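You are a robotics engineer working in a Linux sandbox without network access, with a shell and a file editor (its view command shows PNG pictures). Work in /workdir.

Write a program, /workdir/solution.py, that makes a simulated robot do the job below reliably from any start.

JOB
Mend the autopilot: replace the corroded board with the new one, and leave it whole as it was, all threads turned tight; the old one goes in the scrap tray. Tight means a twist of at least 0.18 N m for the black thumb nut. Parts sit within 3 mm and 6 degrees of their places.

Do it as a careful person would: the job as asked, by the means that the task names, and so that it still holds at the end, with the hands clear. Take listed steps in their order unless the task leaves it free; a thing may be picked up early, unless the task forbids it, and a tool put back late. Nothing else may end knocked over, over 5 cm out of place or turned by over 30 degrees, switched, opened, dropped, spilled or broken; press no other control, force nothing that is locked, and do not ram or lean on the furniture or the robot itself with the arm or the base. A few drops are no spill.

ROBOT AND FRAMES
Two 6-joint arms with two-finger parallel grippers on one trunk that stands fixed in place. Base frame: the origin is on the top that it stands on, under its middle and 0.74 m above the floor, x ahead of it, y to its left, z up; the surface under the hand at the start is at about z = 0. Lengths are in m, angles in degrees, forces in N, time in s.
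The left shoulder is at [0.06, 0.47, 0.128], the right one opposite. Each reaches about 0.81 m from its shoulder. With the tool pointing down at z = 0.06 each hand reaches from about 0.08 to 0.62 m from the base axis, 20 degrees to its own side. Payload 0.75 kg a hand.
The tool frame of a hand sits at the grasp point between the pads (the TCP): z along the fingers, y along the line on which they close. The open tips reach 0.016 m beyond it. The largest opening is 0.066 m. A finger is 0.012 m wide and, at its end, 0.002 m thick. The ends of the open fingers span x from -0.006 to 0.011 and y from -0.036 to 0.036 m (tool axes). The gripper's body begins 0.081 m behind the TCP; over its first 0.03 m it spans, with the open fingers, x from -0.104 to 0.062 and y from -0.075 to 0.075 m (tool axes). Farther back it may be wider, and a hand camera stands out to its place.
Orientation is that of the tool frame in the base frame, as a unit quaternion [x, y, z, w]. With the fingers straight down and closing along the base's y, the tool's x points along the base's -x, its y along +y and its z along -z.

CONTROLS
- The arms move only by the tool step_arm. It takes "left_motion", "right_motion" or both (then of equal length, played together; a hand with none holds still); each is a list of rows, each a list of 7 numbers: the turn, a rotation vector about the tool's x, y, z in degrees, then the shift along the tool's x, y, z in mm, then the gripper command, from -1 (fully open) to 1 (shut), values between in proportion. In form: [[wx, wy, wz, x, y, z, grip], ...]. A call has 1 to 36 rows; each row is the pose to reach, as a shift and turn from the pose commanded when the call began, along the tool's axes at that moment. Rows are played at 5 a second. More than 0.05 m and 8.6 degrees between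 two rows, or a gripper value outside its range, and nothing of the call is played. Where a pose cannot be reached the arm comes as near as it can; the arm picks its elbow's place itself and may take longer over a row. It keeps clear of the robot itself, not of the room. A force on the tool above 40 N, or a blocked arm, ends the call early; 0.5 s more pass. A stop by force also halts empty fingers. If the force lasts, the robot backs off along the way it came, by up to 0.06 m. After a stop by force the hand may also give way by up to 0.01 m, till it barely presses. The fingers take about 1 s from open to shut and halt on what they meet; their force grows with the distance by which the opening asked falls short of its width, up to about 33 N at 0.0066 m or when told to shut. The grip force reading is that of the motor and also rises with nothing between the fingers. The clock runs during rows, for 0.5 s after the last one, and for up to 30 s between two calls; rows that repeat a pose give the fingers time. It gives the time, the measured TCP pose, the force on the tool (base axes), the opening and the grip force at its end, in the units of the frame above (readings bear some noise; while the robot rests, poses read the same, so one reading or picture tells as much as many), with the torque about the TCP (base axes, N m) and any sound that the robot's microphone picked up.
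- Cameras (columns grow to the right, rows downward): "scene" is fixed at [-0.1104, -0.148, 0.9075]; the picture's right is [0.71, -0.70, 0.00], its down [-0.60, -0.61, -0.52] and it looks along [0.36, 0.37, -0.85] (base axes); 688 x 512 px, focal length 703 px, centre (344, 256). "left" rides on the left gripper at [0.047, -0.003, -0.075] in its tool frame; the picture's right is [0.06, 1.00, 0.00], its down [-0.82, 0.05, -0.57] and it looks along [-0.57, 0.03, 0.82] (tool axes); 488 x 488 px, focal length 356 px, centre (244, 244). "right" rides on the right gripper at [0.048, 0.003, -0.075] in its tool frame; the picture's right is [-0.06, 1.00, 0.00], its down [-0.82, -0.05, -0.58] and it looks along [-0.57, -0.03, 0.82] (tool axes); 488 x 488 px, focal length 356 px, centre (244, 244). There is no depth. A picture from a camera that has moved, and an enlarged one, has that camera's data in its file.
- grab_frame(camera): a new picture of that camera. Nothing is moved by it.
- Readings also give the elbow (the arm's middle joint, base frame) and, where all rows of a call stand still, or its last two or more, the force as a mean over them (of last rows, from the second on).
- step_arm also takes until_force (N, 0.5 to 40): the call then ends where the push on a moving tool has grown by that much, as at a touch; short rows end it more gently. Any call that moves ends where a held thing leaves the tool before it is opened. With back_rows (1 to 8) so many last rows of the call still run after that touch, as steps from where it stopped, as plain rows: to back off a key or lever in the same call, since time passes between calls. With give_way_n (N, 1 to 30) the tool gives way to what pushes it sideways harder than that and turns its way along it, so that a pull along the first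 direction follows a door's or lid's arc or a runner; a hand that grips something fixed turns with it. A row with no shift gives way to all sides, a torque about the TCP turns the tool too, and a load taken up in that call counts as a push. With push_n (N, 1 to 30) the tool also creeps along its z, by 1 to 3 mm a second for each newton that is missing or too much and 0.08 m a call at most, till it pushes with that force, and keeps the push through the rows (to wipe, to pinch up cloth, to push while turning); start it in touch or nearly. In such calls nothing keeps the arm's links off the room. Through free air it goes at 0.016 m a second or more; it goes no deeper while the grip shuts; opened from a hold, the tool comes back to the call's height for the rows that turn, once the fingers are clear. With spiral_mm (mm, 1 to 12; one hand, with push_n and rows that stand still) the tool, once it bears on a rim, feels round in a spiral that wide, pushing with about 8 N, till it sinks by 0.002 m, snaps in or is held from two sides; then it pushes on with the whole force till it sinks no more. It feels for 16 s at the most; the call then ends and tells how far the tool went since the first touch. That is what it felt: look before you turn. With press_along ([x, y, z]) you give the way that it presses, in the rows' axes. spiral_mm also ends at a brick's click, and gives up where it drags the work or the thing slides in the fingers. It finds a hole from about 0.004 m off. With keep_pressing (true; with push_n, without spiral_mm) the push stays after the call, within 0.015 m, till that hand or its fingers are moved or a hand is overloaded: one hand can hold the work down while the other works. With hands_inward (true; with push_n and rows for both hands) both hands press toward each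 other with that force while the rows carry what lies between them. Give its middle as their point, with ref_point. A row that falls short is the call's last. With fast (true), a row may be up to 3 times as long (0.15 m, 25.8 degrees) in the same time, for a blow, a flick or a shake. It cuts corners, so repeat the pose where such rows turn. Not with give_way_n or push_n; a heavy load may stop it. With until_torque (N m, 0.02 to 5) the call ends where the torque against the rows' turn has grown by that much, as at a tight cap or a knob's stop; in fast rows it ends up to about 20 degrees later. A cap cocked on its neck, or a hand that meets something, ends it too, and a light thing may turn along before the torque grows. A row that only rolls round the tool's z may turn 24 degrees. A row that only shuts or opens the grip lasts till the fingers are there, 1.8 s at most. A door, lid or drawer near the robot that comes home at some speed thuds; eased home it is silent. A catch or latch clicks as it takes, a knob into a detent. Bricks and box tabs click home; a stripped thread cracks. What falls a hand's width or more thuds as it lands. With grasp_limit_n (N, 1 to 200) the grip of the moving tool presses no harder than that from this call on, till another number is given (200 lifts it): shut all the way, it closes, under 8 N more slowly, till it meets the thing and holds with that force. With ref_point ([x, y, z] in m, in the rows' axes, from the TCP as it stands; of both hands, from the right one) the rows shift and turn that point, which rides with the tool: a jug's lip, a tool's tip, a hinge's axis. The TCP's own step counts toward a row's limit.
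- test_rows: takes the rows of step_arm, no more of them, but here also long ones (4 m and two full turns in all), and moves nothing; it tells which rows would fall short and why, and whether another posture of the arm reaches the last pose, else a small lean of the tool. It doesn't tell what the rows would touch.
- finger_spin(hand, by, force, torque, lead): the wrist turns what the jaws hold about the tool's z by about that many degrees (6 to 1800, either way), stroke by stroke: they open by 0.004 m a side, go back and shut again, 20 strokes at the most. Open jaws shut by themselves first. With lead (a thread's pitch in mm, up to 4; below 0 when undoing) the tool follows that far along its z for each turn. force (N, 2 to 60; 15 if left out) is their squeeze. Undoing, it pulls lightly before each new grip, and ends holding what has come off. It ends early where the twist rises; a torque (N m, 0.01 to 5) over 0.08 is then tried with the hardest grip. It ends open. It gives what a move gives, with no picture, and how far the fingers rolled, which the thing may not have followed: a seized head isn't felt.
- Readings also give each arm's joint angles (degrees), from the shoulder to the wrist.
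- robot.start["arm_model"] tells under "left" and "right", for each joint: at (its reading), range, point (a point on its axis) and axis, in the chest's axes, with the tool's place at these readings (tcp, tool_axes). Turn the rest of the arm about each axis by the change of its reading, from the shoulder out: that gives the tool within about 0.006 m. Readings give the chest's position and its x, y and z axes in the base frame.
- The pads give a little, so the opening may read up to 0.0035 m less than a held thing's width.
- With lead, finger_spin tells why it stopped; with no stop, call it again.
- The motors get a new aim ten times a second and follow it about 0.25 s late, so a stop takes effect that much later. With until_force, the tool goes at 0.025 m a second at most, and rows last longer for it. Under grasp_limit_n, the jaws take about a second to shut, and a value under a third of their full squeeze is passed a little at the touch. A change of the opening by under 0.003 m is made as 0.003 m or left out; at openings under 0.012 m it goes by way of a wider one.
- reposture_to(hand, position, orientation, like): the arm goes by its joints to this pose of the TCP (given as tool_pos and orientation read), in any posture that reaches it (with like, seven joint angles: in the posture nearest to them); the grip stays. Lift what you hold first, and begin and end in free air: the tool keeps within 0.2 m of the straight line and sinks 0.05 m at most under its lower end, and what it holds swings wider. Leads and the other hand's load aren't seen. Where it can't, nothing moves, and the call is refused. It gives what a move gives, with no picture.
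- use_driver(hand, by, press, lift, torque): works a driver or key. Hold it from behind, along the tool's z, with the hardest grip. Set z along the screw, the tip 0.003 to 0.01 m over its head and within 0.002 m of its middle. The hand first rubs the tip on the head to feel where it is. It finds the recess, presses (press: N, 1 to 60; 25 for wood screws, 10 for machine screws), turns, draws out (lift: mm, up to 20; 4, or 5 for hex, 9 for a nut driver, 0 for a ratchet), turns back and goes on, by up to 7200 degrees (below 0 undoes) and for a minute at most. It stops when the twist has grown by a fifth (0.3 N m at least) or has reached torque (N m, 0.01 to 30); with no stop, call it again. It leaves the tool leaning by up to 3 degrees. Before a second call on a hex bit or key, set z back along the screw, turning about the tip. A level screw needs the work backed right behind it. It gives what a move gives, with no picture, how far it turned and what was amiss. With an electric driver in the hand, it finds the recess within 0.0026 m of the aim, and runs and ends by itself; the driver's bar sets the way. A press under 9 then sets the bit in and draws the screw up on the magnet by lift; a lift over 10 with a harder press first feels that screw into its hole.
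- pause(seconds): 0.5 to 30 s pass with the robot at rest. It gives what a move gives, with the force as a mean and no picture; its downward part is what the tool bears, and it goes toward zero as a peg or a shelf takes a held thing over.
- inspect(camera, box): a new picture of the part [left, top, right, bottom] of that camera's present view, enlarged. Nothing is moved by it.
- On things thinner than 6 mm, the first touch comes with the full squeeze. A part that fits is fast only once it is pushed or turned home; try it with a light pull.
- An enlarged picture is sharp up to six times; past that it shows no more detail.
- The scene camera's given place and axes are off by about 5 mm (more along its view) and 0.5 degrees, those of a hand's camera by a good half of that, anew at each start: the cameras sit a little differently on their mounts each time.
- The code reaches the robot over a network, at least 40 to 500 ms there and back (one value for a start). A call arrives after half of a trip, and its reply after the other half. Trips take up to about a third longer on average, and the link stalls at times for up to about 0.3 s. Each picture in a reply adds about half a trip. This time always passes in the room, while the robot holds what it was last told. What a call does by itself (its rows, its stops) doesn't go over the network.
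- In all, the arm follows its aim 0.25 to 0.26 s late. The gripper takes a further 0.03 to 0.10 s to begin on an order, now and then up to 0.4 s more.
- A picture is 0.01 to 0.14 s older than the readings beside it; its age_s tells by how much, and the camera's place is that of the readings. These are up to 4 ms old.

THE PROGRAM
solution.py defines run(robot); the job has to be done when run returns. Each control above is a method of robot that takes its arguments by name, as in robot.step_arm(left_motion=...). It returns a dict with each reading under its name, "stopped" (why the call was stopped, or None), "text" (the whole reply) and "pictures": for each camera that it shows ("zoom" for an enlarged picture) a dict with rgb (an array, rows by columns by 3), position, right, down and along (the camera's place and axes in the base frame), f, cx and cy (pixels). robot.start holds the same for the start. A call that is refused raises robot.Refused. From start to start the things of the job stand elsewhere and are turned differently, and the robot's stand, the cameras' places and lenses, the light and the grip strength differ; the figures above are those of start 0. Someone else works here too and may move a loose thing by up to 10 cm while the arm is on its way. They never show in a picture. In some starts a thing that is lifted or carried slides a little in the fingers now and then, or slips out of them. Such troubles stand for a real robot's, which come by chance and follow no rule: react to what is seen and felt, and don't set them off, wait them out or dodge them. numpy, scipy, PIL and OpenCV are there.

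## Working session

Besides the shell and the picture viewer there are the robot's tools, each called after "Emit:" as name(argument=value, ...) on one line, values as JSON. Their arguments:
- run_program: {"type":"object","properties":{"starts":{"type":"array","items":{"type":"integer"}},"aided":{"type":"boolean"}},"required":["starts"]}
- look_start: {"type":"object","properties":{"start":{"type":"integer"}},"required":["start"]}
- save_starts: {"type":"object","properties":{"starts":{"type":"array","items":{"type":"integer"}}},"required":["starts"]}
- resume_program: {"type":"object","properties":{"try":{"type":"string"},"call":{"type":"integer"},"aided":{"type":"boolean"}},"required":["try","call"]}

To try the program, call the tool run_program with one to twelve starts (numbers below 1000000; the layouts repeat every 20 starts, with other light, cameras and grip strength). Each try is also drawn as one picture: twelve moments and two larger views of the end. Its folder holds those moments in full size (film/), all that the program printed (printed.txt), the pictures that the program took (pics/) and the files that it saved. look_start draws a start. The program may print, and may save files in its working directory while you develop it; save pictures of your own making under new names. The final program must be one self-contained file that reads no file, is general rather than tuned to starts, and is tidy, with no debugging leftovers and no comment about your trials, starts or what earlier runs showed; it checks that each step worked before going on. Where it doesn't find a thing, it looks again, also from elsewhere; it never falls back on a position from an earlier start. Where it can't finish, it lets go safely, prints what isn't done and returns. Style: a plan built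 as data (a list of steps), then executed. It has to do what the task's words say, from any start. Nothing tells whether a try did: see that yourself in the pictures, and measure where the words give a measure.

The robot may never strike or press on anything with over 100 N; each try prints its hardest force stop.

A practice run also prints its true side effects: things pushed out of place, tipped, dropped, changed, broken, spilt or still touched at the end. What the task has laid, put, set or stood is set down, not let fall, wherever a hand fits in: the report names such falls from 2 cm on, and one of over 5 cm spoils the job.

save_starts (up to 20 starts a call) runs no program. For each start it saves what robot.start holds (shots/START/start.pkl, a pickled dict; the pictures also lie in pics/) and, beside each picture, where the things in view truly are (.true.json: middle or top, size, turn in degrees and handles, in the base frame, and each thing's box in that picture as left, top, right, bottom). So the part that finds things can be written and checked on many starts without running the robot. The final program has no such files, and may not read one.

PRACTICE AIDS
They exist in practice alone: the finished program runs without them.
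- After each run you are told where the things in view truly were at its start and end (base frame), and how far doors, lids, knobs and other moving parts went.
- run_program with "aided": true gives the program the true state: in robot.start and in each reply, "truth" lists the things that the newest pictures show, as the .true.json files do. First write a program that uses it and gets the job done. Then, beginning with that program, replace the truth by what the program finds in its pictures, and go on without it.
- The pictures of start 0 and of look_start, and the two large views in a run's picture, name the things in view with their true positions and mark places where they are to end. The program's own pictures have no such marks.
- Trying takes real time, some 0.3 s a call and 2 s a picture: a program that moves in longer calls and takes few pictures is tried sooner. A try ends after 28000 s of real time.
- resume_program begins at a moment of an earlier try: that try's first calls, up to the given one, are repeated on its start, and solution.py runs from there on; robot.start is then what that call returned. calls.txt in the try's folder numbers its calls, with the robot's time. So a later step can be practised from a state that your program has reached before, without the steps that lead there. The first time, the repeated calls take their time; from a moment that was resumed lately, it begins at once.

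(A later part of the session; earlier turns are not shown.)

```bash
cd /workdir; cat src/c_view.py src/d_models.py src/e_chain.py
```

```text
# ---------------------------------------------------------------- pictures

class View:
    """A picture with its lens and its camera's pose."""

    def __init__(self, picture):
        self.rgb = np.asarray(picture["rgb"], np.uint8)
        self.f = float(picture["f"])
        self.centre = np.array([picture["cx"], picture["cy"]], float) - 0.5
        axes = np.c_[picture["right"], picture["down"], picture["along"]]
        self.pose = pose(np.array(picture["position"]) * 1000, Rotation.from_matrix(axes).as_matrix())
        self.size = np.array(self.rgb.shape[1::-1])
        self.tone = self.rgb.astype(np.float32)
        self.blockers = []

    def project(self, points):
        local = apply(inv(self.pose), points)
        return local[..., :2] / np.maximum(local[..., 2:], 1.0) * self.f + self.centre

    def rays(self, pixels):
        flat = (np.atleast_2d(pixels) - self.centre) / self.f
        return unit(np.c_[flat, np.ones(len(flat))]) @ self.pose[:3, :3].T

    def on_level(self, pixels, z):
        """Where the pixels' rays meet the level z."""
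        rays, eye = self.rays(pixels), self.pose[:3, 3]
        return eye + rays * ((z - eye[2]) / np.minimum(rays[:, 2:], -1e-3))

    def sees(self, points, scene=(), border=3):
        """Which points lie in the picture, hidden neither by the fingers nor by the scene."""
        pixels, eye = self.project(points), self.pose[:3, 3]
        ok = np.all((pixels > border) & (pixels < self.size - 1 - border), axis=1)
        ok &= (points - eye) @ self.pose[:3, 2] > 10
        for shape, T in [*[(s, self.pose @ L) for s, L in self.blockers], *scene]:
            back = inv(T)
            ok[ok] = ~shape.hidden(apply(back, eye), apply(back, points[ok]))
        return ok

    def edge_points(self, shape, T, scene=(), spacing=5.0):
        """Points on the shape's visible edges: edge, part of the way along it, weight."""
        eye = apply(inv(T), self.pose[:3, 3])
        start, end, first, second = shape.edges.transpose(1, 0, 2)
        toward = unit(eye - (start + end) / 2)
        a, b = np.sum(first * toward, axis=1), np.sum(second * toward, axis=1)
        weight = np.where(a * b < 0, shape.outline, shape.crease * (np.minimum(a, b) > 0.1))
        pixels = norm(self.project(apply(T, end)) - self.project(apply(T, start)), axis=1)
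        total = np.r_[0, np.cumsum(np.minimum(pixels, 1500) * (weight > 0))]
        marks = np.arange(spacing / 2, total[-1], spacing)
        edge = np.searchsorted(total, marks) - 1
        part = (marks - total[edge]) / (total[edge + 1] - total[edge])
        points = start[edge] + (end - start)[edge] * part[:, None]
        ok = self.sees(apply(T, points), [(shape, T), *scene])
        return edge[ok], part[ok], weight[edge[ok]]

    def contour(self, shape, T, scene=(), spacing=5.0):
        """The visible edges as points and directions in the shape's frame, with weights."""
        edge, part, weight = self.edge_points(shape, T, scene, spacing)
        start, way = shape.edges[edge, 0], shape.edges[edge, 1] - shape.edges[edge, 0]
        return start + way * part[:, None], way, weight

    def normals(self, T, points, ways):
        along = self.project(apply(T, points + 1e-3 * ways)) - self.project(apply(T, points))
        return np.c_[-along[:, 1], along[:, 0]] / (norm(along, axis=1, keepdims=True) + 1e-12)

    def steps(self, pixels, normals, reach):
        """Along each normal: the offsets of the colour steps within reach, and their strengths."""
        offsets = np.arange(-reach - 3, reach + 3.01, 0.5)
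        along = np.c_[normals[:, 1], -normals[:, 0]]
        profile = 0
        for side in (-2, -1, 0, 1, 2):
            grid = ((pixels + side * along)[:, None] + offsets[:, None] * normals[:, None]).astype(np.float32)
            profile = profile + cv2.remap(self.tone, grid[..., 0], grid[..., 1], cv2.INTER_LINEAR,
                                          borderMode=cv2.BORDER_REPLICATE) / 5
        kernel = np.arange(-5, 6) * np.exp(-np.arange(-5, 6) ** 2 / 6.0)
        kernel = (kernel / kernel[kernel > 0].sum()).astype(np.float32)
        slope = norm(cv2.filter2D(profile, -1, kernel[None]), axis=2)[:, 5:-5]
        low, mid, high = slope[:, :-2], slope[:, 1:-1], slope[:, 2:]
        peak = (mid > low) & (mid >= high)
        fine = 0.25 * (low - high) / np.minimum(low - 2 * mid + high, -1e-9)
        return offsets[6:-6] + fine * peak, mid * peak / (profile[:, 6:-6].mean(axis=2) + 24)

    def edge_maps(self, blur):
        """For twelve directions, how clearly a colour step runs across each pixel."""
        tone = cv2.GaussianBlur(np.log(self.tone + 24), (0, 0), 1.0)
        gx, gy = (cv2.Sobel(tone, -1, dx, 1 - dx, scale=0.35) for dx in (1, 0))
        xx, xy, yy = (cv2.GaussianBlur((a * b).sum(axis=2), (0, 0), 1.0) for a, b in ((gx, gx), (gx, gy), (gy, gy)))
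        maps = []
        for angle in np.arange(12) * np.pi / 12:
            c, s = float(np.cos(angle)), float(np.sin(angle))
            across = np.maximum(xx * c * c + 2 * xy * c * s + yy * s * s, 0)
            clear = np.sqrt(across) - 1.5 * np.sqrt(np.maximum(xx + yy - across, 0))
            maps.append(cv2.GaussianBlur(np.clip(clear / 0.15, 0, 1), (0, 0), blur))
        return maps


class Fit:
    """A shape's pose as found in pictures. support is the share of its edges that were seen."""

    def __init__(self, T, support=0.0, count=0, information=np.zeros((6, 6))):
        self.pose, self.support, self.count, self.information = T, support, count, information


def doubt(place, angle, about=(0, 0, 0)):
    """A pose's covariance, from spreads of place and of angle about a point that far from its origin."""
    lever = np.eye(6)
    lever[:3, 3:] = np.radians(np.cross(np.eye(3), about))
    spread = np.r_[np.broadcast_to(place, 3), np.broadcast_to(angle, 3)]
    return lever @ np.diag(spread ** 2.0) @ lever.T


def flow(view, T, points):
    """The points' pixels, and how these move with the six numbers of a nudge."""
    world = apply(T, points)
    local = apply(inv(view.pose), world)
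    lens = np.zeros((len(points), 2, 3))
    lens[:, 0, 0] = lens[:, 1, 1] = 1
    lens[:, :, 2] = -local[:, :2] / local[:, 2:]
    lens = lens * (view.f / local[:, 2])[:, None, None] @ view.pose[:3, :3].T
    return view.project(world), np.dstack([lens, np.radians(np.cross((world - T[:3, 3])[:, None], lens))])


def refine(views, shape, start, prior, covariance, scene=(), reaches=(7, 4, 2.5)):
    """Pulls the shape's edges onto the nearest colour steps in the views."""
    T, belief = start, inv(covariance)
    for reach in reaches:
        slopes, offsets, strengths, weights = [], [], [], []
        for view in views:
            points, ways, weight = view.contour(shape, T, scene, spacing=4.0)
            if len(points) == 0:
                continue
            normals = view.normals(T, points, ways)
            grain = np.sqrt(view.f / views[0].f)
            pixels, jacobian = flow(view, T, points)
            offset, strength = view.steps(pixels, normals, reach * grain)
            best = np.argsort(-strength, axis=1)[:, :3]
            slopes.append(np.einsum("ni,nij->nj", normals, jacobian) / grain)
            offsets.append(np.take_along_axis(offset, best, 1) / grain)
            strengths.append(np.take_along_axis(strength, best, 1))
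            weights.append(weight)
        if sum(map(len, weights)) < 12:
            return Fit(start)
        slope, offset, strength, weight = map(np.concatenate, (slopes, offsets, strengths, weights))
        clear = np.clip((strength - 0.04) / 0.14, 0, 1)
        drift, d, rows = gap(prior, T), np.zeros(6), np.arange(len(weight))
        for width in reach * np.array([0.7, 0.5, 0.4, 0.3, 0.25, 0.25]):
            miss = offset - (slope @ d)[:, None]
            trust = clear * (strength / (strength.max(axis=1, keepdims=True) + 1e-9)) / (1 + (miss / width) ** 2) ** 2
            pick = trust.argmax(axis=1)
            w = weight * trust[rows, pick] / max(1.0, width) ** 2
            information = (slope * w[:, None]).T @ slope
            d = np.linalg.solve(information + belief, (slope * w[:, None]).T @ offset[rows, pick] - belief @ drift)
        T = nudge(T, d)
    seen = (clear * np.exp(-(miss / 1.2) ** 2)).max(axis=1)
    return Fit(T, float(weight @ seen / weight.sum()), float(weight @ seen), information)


def guesses(view, shape, prior, covariance, scene=(), keep=3):
    """The poses within the prior's spread at which the shape's edges meet most colour steps."""
    points, tangents, weight = view.contour(shape, prior, scene, spacing=7.0)
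    if len(points) < 10:
        return [prior]
    root = np.linalg.cholesky(covariance)
    _, jacobian = flow(view, prior, points)
    mean = jacobian.mean(axis=0) @ root
    radius = int(np.clip(2.5 * norm(mean, 2), 4, 70))
    _, size, ways = np.linalg.svd((jacobian @ root - mean).reshape(-1, 6) / np.sqrt(len(points)), full_matrices=False)
    counts = np.minimum((2.2 * size[:3] / 3.0 + 0.5).astype(int), (7, 3, 2))
    grids = [np.arange(-n, n + 1) * 2.2 / (n + 0.5) for n in counts]
    maps = [np.pad(m, 3 * radius) for m in view.edge_maps(1.5)]
    found = []
    for steps in np.stack(np.meshgrid(*grids), axis=-1).reshape(-1, 3):
        d = steps @ ways[:3]
        d -= np.linalg.pinv(mean, rcond=0.05) @ mean @ d
        T = nudge(prior, root @ d)
        normals = view.normals(T, points, tangents)
        pixels = np.clip(np.round(view.project(apply(T, points))).astype(int), -2 * radius, view.size + 2 * radius - 1)
        bins = np.round(np.arctan2(normals[:, 1], normals[:, 0]) / np.pi * 12).astype(int) % 12
        score = np.zeros((2 * radius + 1,) * 2, np.float32)
        for (u, v), k, w in zip(pixels + 2 * radius, bins, weight):
            score += np.float32(w) * maps[k][v:v + len(score), u:u + len(score)]
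        v, u = np.unravel_index(score.argmax(), score.shape)
        found.append((score.max(), T, np.array([u, v]) - radius))
    poses = []
    for _, T, slide in sorted(found, key=lambda item: -item[0])[:keep]:
        goal = view.project(apply(T, points)) + slide
        for _ in range(3):
            pixels, jacobian = flow(view, T, points)
            A = jacobian.reshape(-1, 6) / np.sqrt(len(points))
            b = (goal - pixels).ravel() / np.sqrt(len(points))
            T = nudge(T, np.linalg.solve(A.T @ A + inv(covariance), A.T @ b - inv(covariance) @ gap(prior, T)))
        poses.append(T)
    return poses


def locate(views, shape, prior, covariance, scene=()):
    """The best fit of the shape near the prior."""
    starts = [prior, *guesses(views[0], shape, prior, covariance, scene)]
    best = max((refine(views[:1], shape, T, prior, covariance, scene) for T in starts),
               key=lambda fit: fit.count * fit.support)
    return refine(views, shape, best.pose, prior, covariance, scene, reaches=(4, 2.5, 2))


# ---------------------------------------------------------------- the things

def fingers(opening, margin=0.0):
    """Both fingers in the tool frame; with a margin, all that the gripper may hide."""
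    shape = Shape()
    for side in (-1, 1):
        def section(z, x0, x1, y0, y1):
            outline = rounded(x1 - x0 + 2 * margin, y1 - y0 + 2 * margin, 0)
            return ring(outline, z, ((x0 + x1) / 2, side * (opening + y0 + y1) / 2))
        shape.solid([section(-58.3, -28.0, 23.55, 7.41, 33.98), section(15.5 + margin, -1.25, 8.69, -0.07, 1.7)], crease=0)
    return shape


# ---------------------------------------------------------------- the arms' joints

JOINTS = [0, 1, 3, 4, 5, 6]


def read_pose(reply, hand):
    return pose(np.array(reply[hand + "_tool_pos"]) * 1000, Rotation.from_quat(reply[hand + "_orientation"]).as_matrix())


class Chain:
    """The kinematics of one arm."""

    def __init__(self, start, hand):
        model = start["arm_model"][hand]
        chest = pose(np.array(start["chest position"]) * 1000,
                     Rotation.from_matrix(np.transpose(start["chest axes"])).as_matrix())
        self.zero = np.array(model["at"])[JOINTS]
        self.limits = np.array(model["range"])[JOINTS]
        self.points = apply(chest, np.array(model["point"])[JOINTS] * 1000)
        self.axes = unit(np.array(model["axis"])[JOINTS] @ chest[:3, :3].T)
        self.tool = chest @ pose(np.array(model["tcp"]) * 1000,
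                                 Rotation.from_matrix(np.transpose(model["tool_axes"])).as_matrix())

    def frames(self, q):
        """The tool's pose, and each joint's point and axis."""
        T, points, axes = np.eye(4), [], []
        turns = Rotation.from_rotvec(self.axes * (q - self.zero)[:, None], degrees=True).as_matrix()
        for point, axis, R in zip(self.points, self.axes, turns):
            points.append(apply(T, point))
            axes.append(T[:3, :3] @ axis)
            T = T @ pose(point - R @ point, R)
        return T @ self.tool, np.array(points), np.array(axes)

    def forward(self, q):
        return self.frames(q)[0]

    def jacobian(self, q):
        T, points, axes = self.frames(q)
        return np.vstack([np.radians(np.cross(axes, T[:3, 3] - points)).T, axes.T])

    def solve(self, goal, q):
        """The joint angles near q that reach the goal, or None."""
        for _ in range(40):
            miss = gap(self.forward(q), goal)
            if np.abs(miss).max() < 1e-3:
                return q
            step = np.linalg.lstsq(self.jacobian(q), miss, rcond=1e-4)[0]
            q = q + step * min(1.0, 20 / np.abs(step).max())
        return None

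    def torques(self, q, payload=0.0):
        """Roughly the torque (N m) that the arm's weight and a payload (kg) put on each joint."""
        T, points, axes = self.frames(q)
        masses = [(1, 0.9, (points[1] + 3 * points[2]) / 4), (2, 0.7, points[3]), (3, 0.4, points[4]),
                  (5, 0.8, apply(T, (0, 0, -110))), (5, payload, T[:3, 3])]
        return np.array([sum(m * 9.81e-3 * np.cross(c - points[j], -UP) @ axes[j] for link, m, c in masses if link >= j)
                         for j in range(6)])
```

```bash
cd /workdir; cat src/f_arm.py; cat dev/rec.py dev/mk.sh dev/pm.py dev/pm2.py
```

```text
class Stuck(Exception):
    """A step can't be finished."""


class Skew:
    """How an arm's true tool pose lies from its reading: a Gaussian process, fed by pictures."""

    def __init__(self, chain):
        self.chain = chain
        self.places, self.values, self.noises = [], [], []
        self.gram = np.zeros((0, 0))
        self.solver = self.weights = None

    def _place(self, q, payload):
        T, J = self.chain.forward(q), self.chain.jacobian(q)
        stand = np.zeros((6, 3))
        stand[0, 0] = stand[1, 1] = 6.0
        stand[:, 2] = np.r_[np.radians(np.cross(UP, T[:3, 3] - (300, 0, 0))), UP]
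        hand = np.kron(np.eye(2), T[:3, :3]) * (0.3, 0.3, 0.8, 0.3, 0.3, 0.3)
        load = J * (self.chain.torques(q, payload) - self.chain.torques(q)) * (0, 0.2, 0.2, 0.5, 0.5, 0)
        return q, J, np.c_[2.0 * J, stand, hand, load]

    @staticmethod
    def _kernel(a, b):
        apart = a[0] - b[0]
        smooth = 0.5 ** 2 * np.exp(-(apart / 50) ** 2) + 0.2 ** 2 * np.exp(-np.sum((apart / 25) ** 2))
        return (a[1] * smooth) @ b[1].T + a[2] @ b[2].T

    def _cross(self, place):
        return np.hstack([np.zeros((6, 0))] + [self._kernel(place, other) for other in self.places])

    def mean(self, q, payload):
        return self._cross(self._place(q, payload)) @ self.weights if self.places else np.zeros(6)

    def covariance(self, q, payload):
        place = self._place(q, payload)
        cross = self._cross(place)
        return self._kernel(place, place) - (cross @ self.solver @ cross.T if self.places else 0)

    def learn(self, q, payload, value, noise):
        """Adds a sighting; the newest counts most."""
        place = self._place(q, payload)
        cross = self._cross(place)
        self.gram = np.block([[self.gram, cross.T], [cross, self._kernel(place, place)]])
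        for store, item in ((self.places, place), (self.values, value), (self.noises, noise)):
            store.append(item)
        total = self.gram.copy()
        for k, own in enumerate(self.noises):
            floor = doubt(0.1, 0.04) if k == len(self.noises) - 1 else doubt(0.5, 0.2)
            total[6 * k:6 * k + 6, 6 * k:6 * k + 6] += own + floor
        self.solver = inv(total)
        self.weights = self.solver @ np.concatenate(self.values)


class Arm:
    """One arm, moved in true poses. Its commands allow for the joints' sag and friction."""

    SAG = np.array([0.0, 0.12, 0.12, 0.7, 0.7, 0.0])
    JITTER = np.array([0.07, 0.12, 0.15, 0.12, 0.18, 0.12])
    SPAN = 66.0

    def __init__(self, robot, hand):
        self.robot, self.hand = robot, hand
        self.chain = Chain(robot.start, hand)
        self.skew = Skew(self.chain)
        self.slack = np.array([0.3, 0.65, 0.5, 0.12, 0.12, 0.3])
        self.side, self.astray = np.zeros(6), np.zeros(6)
        self.unsure = np.array([np.diag([1.0, (0.4 * width) ** 2]) for width in self.slack])
        self.grip, self.payload = -1.0, 0.0
        self.read(robot.start)
        self.mount = inv(read_pose(robot.start, hand)) @ View(robot.start["pictures"][hand]).pose

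    def read(self, reply):
        self.reply = reply
        rough = np.array(reply[self.hand + "_joint angles"])[JOINTS]
        exact = self.chain.solve(read_pose(reply, self.hand), rough)
        self.q = rough if exact is None else exact
        self.opening = reply[self.hand + "_opening"] * 1000
        self.force = np.array(reply[self.hand + "_ft_force"])
        return reply

    def pose_at(self, q):
        return nudge(self.chain.forward(q), self.skew.mean(q, self.payload))

    @property
    def pose(self):
        return self.pose_at(self.q)

    def joints_for(self, goal, near=None):
        """The joint readings at which the tool truly stands at the goal, or None."""
        q = self.q if near is None else near
        for _ in range(3):
            d = self.skew.mean(q, self.payload)
            q = self.chain.solve(nudge(goal, -d), q)
            if q is None:
                return None
        return q

    def _aim(self, q, side):
        """The joint command under which the arm comes to rest at q."""
        return q - self.SAG * self.chain.torques(q, self.payload) + side * self.slack

    def _adapt(self, aim, travelled):
        """A Kalman step per joint on the offset of the command and on the width of the friction band."""
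        miss = aim - self._aim(self.q, self.side)
        for j, P in enumerate(self.unsure):
            P += np.diag([0.03 ** 2 + (travelled / 120) ** 2, 0.005 ** 2 + (travelled / 4000) ** 2])
            row = np.array([1.0, self.side[j]])
            gain = P @ row / (row @ P @ row + self.JITTER[j] ** 2)
            P -= np.outer(gain, row @ P)
            self.slack[j] = np.clip(self.slack[j] + gain[1] * miss[j], 0.02, 1.4)
            self.astray[j] = miss[j] * (1 - gain @ row)

    def forget_aim(self):
        """After a call that has changed the command in a way of its own."""
        self.astray[:] = 0
        self.unsure[:, 0, 0] += 1.0

    def play(self, path, free=True, **options):
        """Runs through (joints, side of the friction band) pairs. Returns why it stopped, if it did."""
        for first in range(0, len(path), 36):
            part, before = path[first:first + 36], self.chain.forward(self.q)
            aims = [self._aim(q, side) for q, side in part]
            back = inv(self.chain.forward(self._aim(self.q, self.side) + self.astray))
            steps = [back @ self.chain.forward(aim) for aim in aims]
            rows = [[*map(float, rotvec(D)), *map(float, D[:3, 3]), float(self.grip)] for D in steps]
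            stopped = self.call("step_arm", **{self.hand + "_motion": rows}, **options)["stopped"]
            if stopped:
                self.side = min(part, key=lambda item: norm(item[0] - self.q))[1]
                self.forget_aim()
                return stopped
            self.side = part[-1][1]
            if free:
                self._adapt(aims[-1], norm(gap(before, self.chain.forward(self.q))))
            else:
                self.astray = aims[-1] - self._aim(self.q, self.side)
        return None

    def call(self, control, **arguments):
        """A control whose reply holds readings. The command stays as it is known."""
        return self.read(getattr(self.robot, control)(**arguments))

    def nudge_rows(self, rows, **options):
        """Plays rows in the tool's axes, in touch with something: the command is kept track of."""
        aim = self._aim(self.q, self.side) + self.astray
        rows = [[*map(float, row[:6]), float(row[6] if len(row) > 6 else self.grip)] for row in rows]
        self.grip = rows[-1][6]
        before = self.q
        reply = self.call("step_arm", **{self.hand + "_motion": rows}, **options)
        self.side = np.where(np.abs(self.q - before) > 0.3, np.sign(self.q - before), self.side)
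        end = self.chain.solve(self.chain.forward(aim) @ pose(rows[-1][3:6], rows[-1][:3]), self.q)
        if reply["stopped"] or end is None or "push_n" in options or "give_way_n" in options:
            self.forget_aim()
        else:
            self.astray = end - self._aim(self.q, self.side)
        return reply

    def follow(self, joints, **options):
        """Runs through joint angles, taking up each joint's friction as it turns round."""
        side, edge, path = self.side.copy(), self.q.copy(), []
        for q, ahead in zip(joints, joints[1:] + joints[-1:]):
            turned = np.where((ahead - edge) * side <= 0, np.abs(ahead - edge) > 0.15, False)
            side = np.where(turned, np.sign(ahead - edge), side)
            edge = np.where((q - edge) * side > 0, q, edge)
            path.append((q, side))
        return self.play(path + path[-1:], **options)

    def line(self, goal, pace):
        """Joint angles along the straight line to the goal, with a soft start and end."""
        end = self.joints_for(goal)
        if end is None:
            raise Stuck(f"the {self.hand} arm can't reach there")
        start = self.chain.forward(self.q)
        d = gap(start, self.chain.forward(end))
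        count = int(np.ceil(1.5 * max(norm(d[:3]) / pace, norm(d[3:]) / 6.5, 1.0)))
        joints = [self.q]
        for t in np.linspace(0, 1, count + 1)[1:]:
            q = self.chain.solve(nudge(start, d * t * t * (3 - 2 * t)), joints[-1])
            if q is None:
                raise Stuck(f"the {self.hand} arm can't reach there")
            joints.append(q)
        return joints

    def glide(self, goal, pace=20.0, **options):
        return self.follow(self.line(goal, pace), **options)

    def settle(self, goal, way=-UP, within=0.7, tries=5):
        """Comes to rest at the goal with every joint loaded for a move along the way."""
        q = self.joints_for(goal)
        onward = None if q is None else self.joints_for(nudge(goal, np.r_[10 * way, 0, 0, 0]), q)
        if onward is None:
            raise Stuck(f"the {self.hand} arm can't reach there")
        moving = np.abs(onward - q) > 0.15
        side = np.where(moving, np.sign(onward - q), np.where(self.side == 0, 1.0, self.side))
        for _ in range(tries):
            miss = gap(self.pose, goal)
            along = miss[:3] @ way
            near = norm(miss[:3] - along * way) < within and abs(along) < 2 * within and norm(miss[3:]) < within
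            if near and np.all(side == self.side):
                break
            back = ((q - self.q) * side < -0.05) | (self.side != side)
            behind = np.where(back, q - 0.35 * side, self.q)
            path = [(behind, np.where(back, -side, side))] * 2 + [(behind, side)] if back.any() else []
            self.play(path + [((behind + q) / 2, side), (q, side), (q, side)])
        return gap(self.pose, goal)

    def fingers_to(self, opening, **options):
        self.nudge_rows([[0] * 6 + [np.clip(1 - 2 * opening / self.SPAN, -1, 1)]], **options)

    def view(self, reply):
        view = View(next(iter(reply["pictures"].values())))
        view.pose = self.pose @ self.mount
        view.blockers = [(fingers(self.opening, 0.8), inv(self.mount))]
        return view

    def look(self):
        return self.view(self.robot.grab_frame(camera=self.hand))

    def find_mount(self, view):
        """Finds where the camera sits on the hand, from the fingers in its picture."""
        view.pose, view.blockers = self.mount, []
        fit = locate([view], fingers(self.opening), np.eye(4), doubt(3.0, 0.3, self.mount[:3, 3]))
        self.mount = inv(fit.pose) @ self.mount
        return fit.support

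    def sight(self, views, shape, T, scene=()):
        """Corrects the arm's true pose by pictures of a shape that stands at T."""
        tool = self.pose
        lever = np.eye(6)
        lever[:3, 3:] = np.radians(np.cross(np.eye(3), T[:3, 3] - tool[:3, 3])).T
        spread = 2.0 * self.skew.covariance(self.q, self.payload) + doubt(1.0, 0.4)
        fit = locate(views, shape, T, lever @ spread @ lever.T, scene)
        if fit.support > 0.45 and fit.count > 60:
            true = T @ inv(fit.pose) @ tool
            noise = inv(lever.T @ fit.information @ lever / 4 + inv(doubt(30, 10)))
            self.skew.learn(self.q, self.payload, gap(self.chain.forward(self.q), true), noise)
            for view in views:
                view.pose = self.pose @ self.mount
        return fit

import pickle,time
LOG=[]
class Rec:
    def __init__(s,robot,replay=None):
        s.r=robot; s.start=robot.start; s.Refused=robot.Refused; s.old=[]
        if replay:
            import glob
            s.old=pickle.load(open(glob.glob(f'/workdir/runs/{replay[0]}*/log.pkl')[0],'rb'))[:replay[1]+1];s.start=s.old[0][2]
        s.last=s.start; LOG.append(('start',{},s.start))
    def __getattr__(s,n):
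        def f(**k):
            if len(LOG)<len(s.old):
                m,k0,r=s.old[len(LOG)];assert m==n,(m,n,len(LOG))
            else:
                t=time.time();r=getattr(s.r,n)(**k);r['wall']=time.time()-t
            LOG.append((n,k,r))
            if 'left_tool_pos' in r: s.last=r
            return r
        return f
def save(): pickle.dump(LOG,open('log.pkl','wb'))
np.set_printoptions(precision=2,suppress=True,linewidth=200)
DOWN=turn(y=180)
def show(r,h):
    T=read_pose(r,h);print(r['time'],h,np.round(T[:3,3],1),np.round(rotvec(T@DOWN),1),'F',r[h+'_ft_force'],r[h+'_torque'],'op',r[h+'_opening'],r[h+'_gripper_force'],r['stopped'])
def extra(r): return [l for l in r['text'].split('\n') if not l.startswith(('left_','right_','chest','time','left joints','right joints'))]
def tr(r,name): return [(t.get('centre'),t.get('yaw'),t.get('tilt')) for t in r['truth'] if name in t['name']]
OFFSET=[0]
def checkpoint(name,state):
    class P(pickle.Pickler):
        def persistent_id(s,o):
            if isinstance(o,Rec): return 'R'
            if isinstance(o,type) and globals().get(o.__name__) is o and o.__module__==__name__: return o.__name__
        def reducer_override(s,o):
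            if not isinstance(o,(type,Rec)) and type(o).__module__==__name__ and hasattr(o,'__dict__') and globals().get(type(o).__name__) is type(o):
                return (object.__new__,(type(o),),o.__dict__)
            return NotImplemented
    n=len(LOG)-1+OFFSET[0]
    with open(f'ck_{name}.pkl','wb') as f: P(f).dump((n,state))
    print('CHECKPOINT',name,'call',n)
def restore(run,name,R):
    import glob
    class U(pickle.Unpickler):
        def persistent_load(s,i): return R if i=='R' else globals()[i]
    n,state=U(open(glob.glob(f'/workdir/runs/{run}*/ck_{name}.pkl')[0],'rb')).load();OFFSET[0]=n
    return state
#!/bin/bash
cd /workdir
cat src/[a-f]_*.py dev/rec.py dev/pm.py dev/pm2.py > solution.py
python3 -c "
import pickle
for n in 'PA','PB': print(n+'=',{k:round(float(v),2) for k,v in pickle.load(open(f'dev/{n}.pkl','rb')).items()})" >> solution.py
grep -v '^PA=%s' $1 >> solution.py; python3 -m py_compile solution.py; date
PA=dict(cr=10,cb=1.5,hw=12,hl=70,hr=2,hb=1,nr=14,nh=3.5,ly=65.5,l0=39.5,l1=84,lx=-47.1,tx=-61,ty=54,tz=14,tb=.7,fw=80,fl=236,fz=3,fr=8,bw=100,bl=194,br=12,bb=1,sx=27.5,sy=107.5,sr=4,sz=3.5,nb=.5)
def label(P): return [(P['lx'],-P['ly'],P['l0']),(P['lx'],P['ly'],P['l0']),(P['lx'],P['ly'],P['l1']),(P['lx'],-P['ly'],P['l1'])]
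def closed(P):
    s=Shape().block(94,188,16,104,P['cr'],P['cb'],crease=.3).block(P['hw'],P['hl'],104,124,P['hr'],P['hb'],crease=.3,outline=.5)
    s.mark(label(P),(-1,0,0),1.5)
    for y in (-76,76):
        s.rod(P['nr'],104,120,at=(0,y)).mark(ring(circle(P['nh']),120,(0,y)),UP)
    s.block(-50-P['tx'],2*P['ty'],0,P['tz'],at=((P['tx']-50)/2,0))
    s.block(P['fw'],P['fl'],0,P['fz'],P['fr'],crease=0,outline=.5).block(P['bw'],P['bl'],0,16,P['br'],P['bb'],crease=.2,outline=.5)
    for a in (-1,1):
        for b in (-1,1): s.mark(ring(circle(P['sr'],12),P['sz'],(a*P['sx'],b*P['sy'])),UP,.5)
    return s
PB=dict(ow=86,ol=180,orad=7,oz=32,ob=2,iw=78,il=172,ir=3,pr=6,pz=87,sr2=3,sz2=118,sb=1,hl=64,hw=12,h0=73,h1=86,hr=1,hb=.7,bl2=170,bw2=16,b0=87,b1=99,br2=3,bb2=.7,bh=5.2,pw=60,p0=32,ty=53.7,tx=-60,tz=14.7,fw=79.4,fl=235.2,fz=4.1,fr=6,bw=100.2,bl=194.2,br=10.6,bb=.9,sx=27.1,sy=108,sr=3.9,sz=4.7)
def barshape(P):
    s=Shape().block(P['bw2'],P['bl2'],P['b0'],P['b1'],P['br2'],P['bb2'],crease=.3)
    for y in (-76,76): s.mark(ring(circle(P['bh'],12),P['b1'],(0,y)),UP)
    return s
def opened(P):
    s=Shape()
    s.block(-50-P['tx'],2*P['ty'],0,P['tz'],at=((P['tx']-50)/2,0))
    s.block(P['fw'],P['fl'],0,P['fz'],P['fr'],crease=0,outline=.5).block(P['bw'],P['bl'],0,16,P['br'],P['bb'],crease=.3,outline=.5)
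    for a in (-1,1):
        for b in (-1,1): s.mark(ring(circle(P['sr'],12),P['sz'],(a*P['sx'],b*P['sy'])),UP,.5)
    s.block(P['ow'],P['ol'],16,P['oz'],P['orad'],P['ob'],crease=.3,outline=.5)
    s.mark(ring(rounded(P['iw'],P['il'],P['ir']),P['oz']),UP,1)
    for y in (-76,76): s.rod(P['pr'],P['oz'],P['pz'],at=(0,y),outline=.5).rod(P['sr2'],P['pz'],P['sz2'],P['sb'],at=(0,y))
    for y in (-42,0,42):
        s.block(P['hl'],P['hw'],P['h0'],P['h1'],P['hr'],P['hb'],at=(0,y),crease=.3).block(P['pw'],1.6,P['oz'],P['h0'],at=(0,y),crease=0,outline=.5)
    return s
def boardshape():
    s=Shape().block(64,12,54.6,66,1,.6,crease=.3).block(64,1.6,12,54.6,crease=0,outline=.5)
    return s
def standshape():
    s=Shape().block(90,64,0,15,4,.7,crease=.3)
    return s.block(64,12,59.6,71,1,.6,crease=.3).block(64,1.6,17,59.6,crease=0,outline=.5)
def roll_rows(a0,a1,z,g,step=23.5):
    n=int(np.ceil(abs(a1-a0)/step));return [[0,0,a0+(a1-a0)*(i+1)/n,0,0,z,g] for i in range(n)]
def nutshape(): return Shape().rod(13.3,0,16).mark(ring(circle(3.3),16),UP)
def bareshape():
    s=Shape().block(94,188,16,104,PA['cr'],PA['cb'],crease=.3).block(PA['hw'],PA['hl'],104,124,PA['hr'],PA['hb'],crease=.3,outline=.5)
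    s.mark(label(PA),(-1,0,0),1.5);P=PA
    for y in (-76,76): s.rod(3,104,113,1,at=(0,y))
    s.block(-50-P['tx'],2*P['ty'],0,P['tz'],at=((P['tx']-50)/2,0))
    s.block(P['fw'],P['fl'],0,P['fz'],P['fr'],crease=0,outline=.5).block(P['bw'],P['bl'],0,16,P['br'],P['bb'],crease=.2,outline=.5)
    for a in (-1,1):
        for b in (-1,1): s.mark(ring(circle(P['sr'],12),P['sz'],(a*P['sx'],b*P['sy'])),UP,.5)
    return s
```

```bash
cd /workdir; for n in 6 7 8 9 10 11; do echo "#### e$n"; cat dev/e$n.py; done
```

```text
#### e6
PA=%s
def roll_rows(a0,a1,z,g):
    n=int(np.ceil(abs(a1-a0)/23.5));return [[0,0,a0+(a1-a0)*(i+1)/n,0,0,z,g] for i in range(n)]
def run(robot):
    R=Rec(robot,('009',69))
    import os;print(os.getcwd(),os.path.exists('/workdir/dev/PA.pkl'))
    try:
        A={h:Arm(R,h) for h in HANDS};T=shift(*np.array(tr(R.start,'cover')[0][0][:2])*1000);S=closed(PA)
        for h in HANDS: print(A[h].find_mount(View(R.start['pictures'][h])),A[h].mount[:3,3],A[h].chain.limits.tolist())
        A['right'].glide(shift(250,-350,250)@DOWN)
        for h,s in (('left',1),('right',-1)):
            a=A[h]
            G=T@shift(0,76*s,123)@turn(z=-90*s)@DOWN
            for off in ((0,30*s,70),(0,0,25)):
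                goal=shift(*off)@G;a.glide(goal)
                p=a.pose;f=a.sight([a.look()],S,T);print(f.support,f.count,gap(p,a.pose))
            sg=np.sign(a.chain.frames(a.q)[2][5]@a.pose[:3,2]);print('sg',sg,a.q)
            a.fingers_to(40)
            a.nudge_rows(roll_rows(0,(160*sg-a.q[5])*sg,0,a.grip))
            G=G@turn(z=yaw_of(inv(G)@a.pose))
            a.glide(shift(z=20)@G);a.glide(G,8);print('down',gap(a.pose,G));print('settle',a.settle(G))
            op=1-2*38/66;W=-320
            for i in range(14):
                if i==0: rows=[[0,0,0,0,0,0,1]]+roll_rows(0,W,0,1)
                else:
                    dz=pull
                    rows=[[0,0,0,0,0,dz,1],[0,0,0,0,0,dz,op]]+roll_rows(0,-W,dz,op)+[[0,0,-W,0,0,dz,1]]+roll_rows(-W,0,dz,1)
                r=a.nudge_rows(rows);z1=a.pose[2,3];pull=-0.8
                if i>=5:
                    a.nudge_rows([[0,0,0,0,0,-4],[0,0,0,0,0,-8]]);pull=7.2
                z2=a.pose[2,3]
                print(i,'open',a.opening,'z',round(z1,1),round(z2,1),r[h+'_torque'],a.force,(inv(G)@a.pose)[:2,3],tr(r,'nut'),extra(r),r['time'])
                if z2-z1>1.5: break
            a.glide(shift(z=30)@a.pose,8)
            a.nudge_rows(roll_rows(0,-yaw_of(inv(turn(z=-90*s)@DOWN)@a.pose)%360,0,1));print(a.q)
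            a.look();print(tr(R.last,'nut'),a.opening)
            P=shift(200,120*s,19)@turn(z=-90*s)@DOWN
            a.glide(shift(z=150)@P);a.glide(shift(z=20)@P);a.look()
            print(a.glide(shift(z=-8)@P,4,until_force=5),a.pose[:3,3],a.force,extra(a.reply))
            a.fingers_to(45);a.glide(shift(z=40)@P);a.look();print(tr(LOG[-1][2],'nut'))
            a.glide(shift(z=150)@P)
            a.glide(shift(250,350*s,230)@turn(z=-90*s)@DOWN)
        checkpoint('nuts',A)
        a=A['left'];h='left'
        G=T@shift(0,0,123)@turn(x=-25)@turn(z=-90)@DOWN
        for off in ((0,0,115),(0,0,60),(0,0,25)):
            goal=shift(*off)@G;a.glide(goal)
            p=a.pose;f=a.sight([a.look()],S,T);print(f.support,f.count,gap(p,a.pose))
        a.glide(G,8);print('settle',a.settle(G));a.sight([a.look()],S,T);show(a.reply,h)
        a.fingers_to(0);show(a.reply,h);a.look()
        for z in (10,30,60,90,120):
            a.glide(shift(z=z)@G,8);show(a.reply,h);print(gap(a.pose,shift(z=z)@G),tr(a.reply,'cover'))
        a.look();R.grab_frame(camera='scene')
        a.glide(shift(0,250,120)@G);R.grab_frame(camera='scene');a.look()
        checkpoint('lifted',A)
        b=A['right']
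        for P in (shift(0,-110,200)@turn(z=90),shift(-100,-60,170)@turn(z=30),shift(0,-40,190)@turn(x=15)@turn(z=90)):
            b.glide(T@P@DOWN);b.look();print(LOG[-1][2]['truth'])
    finally: save()
#### e7
PA=%s
def run(robot):
    R=Rec(robot);A=restore('010','lifted',R);T=shift(310,0,0)
    a,b=A['left'],A['right']
    def zoom(x,pt,half):
        v=x.look();u=v.project(np.array(pt,float));u=np.clip(u,half,487-half)
        R.inspect(camera=x.hand,box=[int(u[0]-half),int(u[1]-half),int(u[0]+half),int(u[1]+half)])
    try:
        P=shift(320,290,107)@turn(x=-25)@turn(z=-90)@DOWN
        a.glide(shift(z=25)@P);a.look()
        print(a.glide(shift(z=-10)@P,4,until_force=6),a.pose[:3,3],a.force,tr(a.reply,'cover'))
        a.fingers_to(66);a.glide(shift(z=50)@P);a.look();a.glide(shift(0,60,90)@P@turn(y=25));a.look();print(tr(LOG[-1][2],'cover'))
        checkpoint('coverdown',A)
        def eye(x,at,frm,up):
            z=unit(np.array(at,float)-frm);r=unit(np.cross(z,up));C=pose(frm,np.c_[r,np.cross(z,r),z])@turn(x=-0)
            return C@inv(x.mount)
        for P,pt,half in ((shift(0,-76,135)@turn(z=90),(310,-76,100),50),(shift(-30,-130,110)@turn(x=15)@turn(z=70),(310,-76,60),100),
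                  (shift(-90,0,120)@turn(y=-10),(310,0,50),120),(shift(-110,-60,70)@turn(y=-20),(310,-60,40),120),(shift(0,-160,60)@turn(x=15)@turn(z=90),(310,-90,30),120),(shift(0,-60,200)@turn(x=5)@turn(z=90),(310,0,60),100)):
            b.glide(shift(z=40)@T@P@DOWN) if P[2,3]<100 else None
            b.glide(T@P@DOWN);zoom(b,pt,half)
            b.glide(shift(z=70)@T@P@DOWN) if P[2,3]<100 else None
        # new board
        N=shift(175,-212,0)@turn(z=-25)
        for P in (shift(0,0,170)@turn(z=90),shift(0,-70,110)@turn(x=10)@turn(z=90),shift(-40,0,130),shift(20,0,130)@turn(z=180),shift(0,60,120)@turn(z=180)@turn(z=60)):
            try: b.glide(N@P@DOWN);zoom(b,(175,-212,40),80)
            except Stuck as e: print(e)
        b.glide(shift(250,-300,230)@turn(z=150)@DOWN)
        b.glide(shift(250,-300,230)@turn(z=90)@DOWN)
        for P,pt,half in ((shift(0,150,200)@turn(z=-90),(310,76,80),100),(shift(20,130,110)@turn(x=-10)@turn(z=-110),(310,50,60),120),(shift(0,50,140)@turn(z=-90),(310,0,80),100)):
            a.glide(T@P@DOWN);zoom(a,pt,half)
        checkpoint('looked',A)
        G=T@shift(0,0,104)@turn(z=-90)@DOWN
        a.fingers_to(40);a.glide(shift(z=20)@G);a.look();a.glide(G,8);a.settle(G);a.look();a.fingers_to(0);show(a.reply,'left');a.look()
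        for z in (10,40):
            a.glide(shift(z=z)@G,8);show(a.reply,'left');print(gap(a.pose,shift(z=z)@G),tr(a.reply,'bar'))
        a.look()
        P=shift(420,170,18)@turn(z=-90)@DOWN
        a.glide(shift(z=130)@P);a.glide(shift(z=20)@P);a.look()
        print(a.glide(shift(z=-10)@P,4,until_force=5),a.pose[:3,3],a.force,tr(a.reply,'bar'))
        a.fingers_to(66);a.glide(shift(z=50)@P);zoom(a,(420,170,10),120);a.glide(shift(0,30,130)@P);zoom(a,(420,170,10),120)
        for P,pt,half in ((shift(0,130,150)@turn(z=-90),(310,76,80),60),(shift(0,30,150)@turn(z=-90),(310,0,80),100)):
            a.glide(T@P@DOWN);zoom(a,pt,half)
        checkpoint('baroff',A)
    finally: save()
#### e8
PB.update(pz=86.7,b1=98.7)
def run(robot):
    R=Rec(robot);A=restore('011','baroff',R);T=shift(310,0,0);S=opened(PB)
    a,b=A['left'],A['right']
    def zoom(x,pt,half):
        v=x.look();u=v.project(np.array(pt,float));u=np.clip(u,half,487-half)
        R.inspect(camera=x.hand,box=[int(u[0]-half),int(u[1]-half),int(u[0]+half),int(u[1]+half)])
    def sight(x):
        p=x.pose;f=x.sight([x.look()],S,T);print('sight',round(f.support,2),round(f.count),gap(p,x.pose))
    try:
        G=T@shift(0,0,86)@turn(y=-10)@DOWN
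        a.glide(shift(z=70)@G);sight(a);a.fingers_to(34);a.glide(shift(z=30)@G);sight(a)
        a.glide(G,8);print(a.settle(G));sight(a);a.fingers_to(0);show(a.reply,'left');zoom(a,(280,0,70),80)
        for z in (4,8,12,16,20,25,35):
            a.glide(shift(z=z)@G,8) if z==4 else a.nudge_rows([[0,0,0,*(a.pose[:3,:3].T@UP*4)]]*2);show(a.reply,'left');print(tr(a.reply,'corroded'),extra(a.reply))
        print(a.glide(shift(z=35)@G,8),tr(a.reply,'corroded'));zoom(a,(280,0,70),80)
        a.glide(shift(-110,0,35)@G,12);a.look()
        for P,pt,half in ((shift(-110,-130,70)@turn(x=30)@turn(z=90),(200,0,80),90),(shift(-180,-110,40)@turn(z=-30)@turn(x=45)@turn(z=90),(200,0,70),90)):
            b.glide(T@P@DOWN);zoom(b,pt,half);print(tr(LOG[-1][2],'corroded'))
        b.glide(shift(200,-250,200)@turn(z=90)@DOWN)
        P=shift(153,261,70)@turn(y=-10)@DOWN
        a.glide(shift(z=55)@P);a.look()
        print(a.glide(shift(z=-10)@P,5,until_force=5),a.pose[:3,3],a.force,tr(a.reply,'corroded'))
        a.fingers_to(36);print(tr(a.reply,'corroded'));a.glide(shift(z=50)@P);a.look();a.glide(shift(0,50,130)@P@turn(z=90));zoom(a,(153,261,30),120);print(tr(LOG[-1][2],'corroded'))
        for P,pt,half in ((shift(0,0,150),(310,0,25),60),(shift(-30,0,110)@turn(y=20),(310,0,25),60)):
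            b.glide(T@P@DOWN);sight(b);zoom(b,pt,half)
        b.glide(T@shift(0,-30,170)@turn(z=90)@DOWN);b.glide(T@shift(0,10,150)@turn(z=90)@DOWN);zoom(b,(310,0,25),70)
        N=shift(175,-212,0)@turn(z=-25);G=N@shift(0,0,71)@turn(y=-10)@DOWN
        b.glide(shift(z=80)@G);b.fingers_to(40);b.glide(shift(z=30)@G);b.look()
        checkpoint('oldgone',A)
    finally: save()
#### e9
PB.update(pz=86.7,b1=98.7)
def run(robot):
    R=Rec(robot);A=restore('012','oldgone',R);T=shift(310,0,0);S=opened(PB)
    a,b=A['left'],A['right']
    def zoom(x,pt,half):
        v=x.look();u=v.project(np.array(pt,float));u=np.clip(u,half,487-half)
        R.inspect(camera=x.hand,box=[int(u[0]-half),int(u[1]-half),int(u[0]+half),int(u[1]+half)])
    def sight(x,S=S,T=T,scene=()):
        p=x.pose;f=x.sight([x.look()],S,T,scene);print('sight',round(f.support,2),round(f.count),gap(p,x.pose))
    def st(x,name): print(' ',x.reply['time'],x.pose[:3,3],x.force,x.reply[x.hand+'_torque'],round(x.opening,1),tr(x.reply,name),extra(x.reply))
    def down(x,d,n=2): return [[0,0,0,*(x.pose[:3,:3].T@-UP*d*(i+1)/n)] for i in range(n)]
    try:
        N=shift(175,-212,0)@turn(z=-25);G=N@shift(0,0,73)@turn(y=-10)@DOWN
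        sight(b,standshape(),N);b.glide(shift(z=15)@G,8);sight(b,standshape(),N);b.glide(G,8);b.settle(G);H=inv(b.pose)@N@shift(z=5)
        b.fingers_to(0);st(b,'new');zoom(b,apply(N,(-30,0,50)),80)
        b.glide(shift(z=60)@G,10);st(b,'new');st(b,'stand');zoom(b,apply(N,(-30,0,110)),80)
        G=T@shift(z=20)@inv(H)
        b.glide(shift(-130,0,45)@G);b.glide(shift(0,0,45)@G,12);sight(b);st(b,'new')
        b.glide(shift(z=20)@G,8);sight(b,scene=[(boardshape(),b.pose@H)]);print(b.settle(shift(z=16)@G));st(b,'new');zoom(b,(280,0,40),80)
        checkpoint('hover',(A,G))
        for i in range(14):
            b.nudge_rows(down(b,3));st(b,'new')
            if b.force[2]>28: break
        zoom(b,(280,0,40),80)
        b.nudge_rows(down(b,-15));st(b,'new')
        b.fingers_to(34);b.glide(shift(z=60)@G);sight(b);b.glide(shift(200,-250,200)@turn(z=90)@DOWN)
        checkpoint('plugged',A)
        # bar
        B=shift(423,169,0);G=B@shift(z=18.5)@turn(z=-90)@DOWN;BS=barshape({**PB,'b0':0,'b1':12})
        a.glide(shift(z=170)@G);a.fingers_to(40);a.glide(shift(0,40,90)@G);sight(a,BS,B);a.glide(shift(z=25)@G);sight(a,BS,B);a.glide(G,8);a.settle(G);H=inv(a.pose)@B
        a.fingers_to(0);st(a,'bar');a.glide(shift(z=130)@G);a.look()
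        G=T@shift(z=86.7)@inv(H)
        a.glide(shift(z=42)@G);sight(a,scene=[(BS,a.pose@H)]);print(a.settle(shift(z=32)@G));st(a,'bar');a.look()
        for i in range(9):
            a.nudge_rows(down(a,5));st(a,'bar')
            if a.force[2]>12: break
        a.nudge_rows(down(a,-5));a.fingers_to(40);a.glide(shift(z=60)@G);a.look();st(a,'bar')
        checkpoint('baron',A)
        C=shift(346,292,-16)@turn(z=-1);G=C@shift(0,0,126)@turn(x=-25)@turn(z=-90)@DOWN
        CS=Shape().block(94,188,16,104,PA['cr'],PA['cb'],crease=.3).block(PA['hw'],PA['hl'],104,124,PA['hr'],PA['hb'],crease=.3,outline=.5)
        a.glide(shift(0,0,90)@G@turn(y=25));sight(a,CS,C);a.glide(shift(z=25)@G);sight(a,CS,C);a.glide(G,8);a.settle(G);H=inv(a.pose)@C
        a.fingers_to(0);st(a,'cover');a.look();a.glide(shift(z=130)@G);a.look();st(a,'cover')
        G=T@inv(H);a.glide(shift(z=114)@G);st(a,'cover');R.grab_frame(camera='scene')
        a.glide(shift(z=40)@G,10);st(a,'cover');print(a.settle(shift(z=26)@G));st(a,'cover')
        checkpoint('coverhover',(A,G))
        for i in range(9):
            a.nudge_rows(down(a,5));st(a,'cover')
            if a.force[2]>12: break
        a.nudge_rows(down(a,-5));a.fingers_to(40);a.glide(shift(z=60)@G);a.look();st(a,'cover')
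        checkpoint('coveron',A)
    finally: save()
#### e10
def run(robot):
    R=Rec(robot);A=restore('013','coveron',R);T=shift(310,0,0);S=bareshape()
    def zoom(x,pt,half):
        v=x.look();u=v.project(np.array(pt,float));u=np.clip(u,half,487-half)
        R.inspect(camera=x.hand,box=[int(u[0]-half),int(u[1]-half),int(u[0]+half),int(u[1]+half)])
    def sight(x,S=S,T=T,scene=()):
        p=x.pose;f=x.sight([x.look()],S,T,scene);print('sight',round(f.support,2),round(f.count),gap(p,x.pose))
    def st(x,name): print(' ',x.reply['time'],x.pose[:3,3],round(x.q[5]),x.force,x.reply[x.hand+'_torque'],round(x.opening,1),[t for t in tr(x.reply,name) if t[0][1]*s>0],extra(x.reply))
    def down(x,d,n=2): return [[0,0,0,*(x.pose[:3,:3].T@-UP*d*(i+1)/n)] for i in range(n)]
    try:
        for h,s in (('left',1),('right',-1)):
            a=A[h];sg=-s
            N=shift(199,119.5*s,0);G=N@shift(z=19)@turn(z=-90*s)@DOWN
            a.glide(shift(z=170)@G);a.fingers_to(44);a.glide(shift(z=25)@G);zoom(a,N[:3,3],70);a.glide(G,8);a.settle(G)
            a.fingers_to(0);st(a,'nut');hz=a.pose[2,3];a.glide(shift(z=150)@G);zoom(a,a.pose[:3,3],100)
            G=T@shift(0,76*s,104+hz)@turn(z=-90*s)@DOWN
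            a.glide(shift(z=45)@G);a.glide(shift(z=22)@G,8);sight(a,scene=[(nutshape(),a.pose@DOWN@shift(z=-hz))]);st(a,'nut')
            a.nudge_rows(roll_rows(0,(-160*sg-a.q[5])*sg,0,a.grip));G=G@turn(z=yaw_of(inv(G)@a.pose));st(a,'nut');a.look()
            print(a.settle(shift(z=13)@G));st(a,'nut')
            checkpoint('nuthover'+h,(A,G))
            for i in range(6):
                a.nudge_rows(down(a,3));st(a,'nut')
                if a.force[2]>7: break
            a.look()
            op=1-2*38/66;W=320
            for i in range(10):
                if i==0: rows=roll_rows(0,W,0,1)
                else:
                    a.nudge_rows([[0,0,0,0,0,0,1],[0,0,0,0,0,0,op]]+roll_rows(0,-W,0.8,op)+[[0,0,-W,0,0,.8,1]]);rows=roll_rows(0,W,0,1,23.5 if i<5 else 10)
                r=a.nudge_rows(rows,until_torque=0.25 if s>0 else 0.15);st(a,'nut')
                if r['stopped']: break
            checkpoint('nutstop'+h,(A,G))
            if s<0:
                r=a.call('finger_spin',hand=h,by=90,force=33,torque=0.25,lead=1);st(a,'nut')
            a.fingers_to(40);a.glide(shift(z=40)@a.pose);a.nudge_rows(roll_rows(0,(-30-a.q[5])*sg,0,a.grip));a.look();st(a,'nut')
            a.glide(shift(250,350*s,230)@turn(z=-90*s)@DOWN)
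    finally: save()
#### e11
def run(robot):
    R=Rec(robot);A,G=restore('014','nutstopleft',R);T=shift(310,0,0);S=bareshape();s=1;sg=-1;a=A['left']
    def st(x,name='nut'): print(' ',x.reply['time'],x.pose[:3,3],round(x.q[5],1),x.force,x.reply[x.hand+'_torque'],round(x.opening,1),[t for t in tr(x.reply,name) if t[0][1]*s>0],extra(x.reply))
    def regrip():
        a.fingers_to(38);a.nudge_rows(roll_rows(0,(-160*sg-a.q[5])*sg,0,a.grip))
        G=T@shift(0,76,124)@DOWN;G=G@turn(z=yaw_of(inv(G)@a.pose));a.glide(shift(z=5)@G);a.glide(G);a.fingers_to(0);st(a)
    try:
        for i in range(4):
            regrip();checkpoint(f'k{i}',A)
            r=a.nudge_rows(roll_rows(0,320,0,1,23.5),until_torque=0.1);st(a)
            if r['stopped']: break
        regrip();checkpoint('touch',A)
        for i in range(24):
            r=a.nudge_rows(roll_rows(0,5,0,1));st(a)
            if abs(r['left_torque'][2])>0.6: break
        a.fingers_to(38);st(a)
    finally: save()
```

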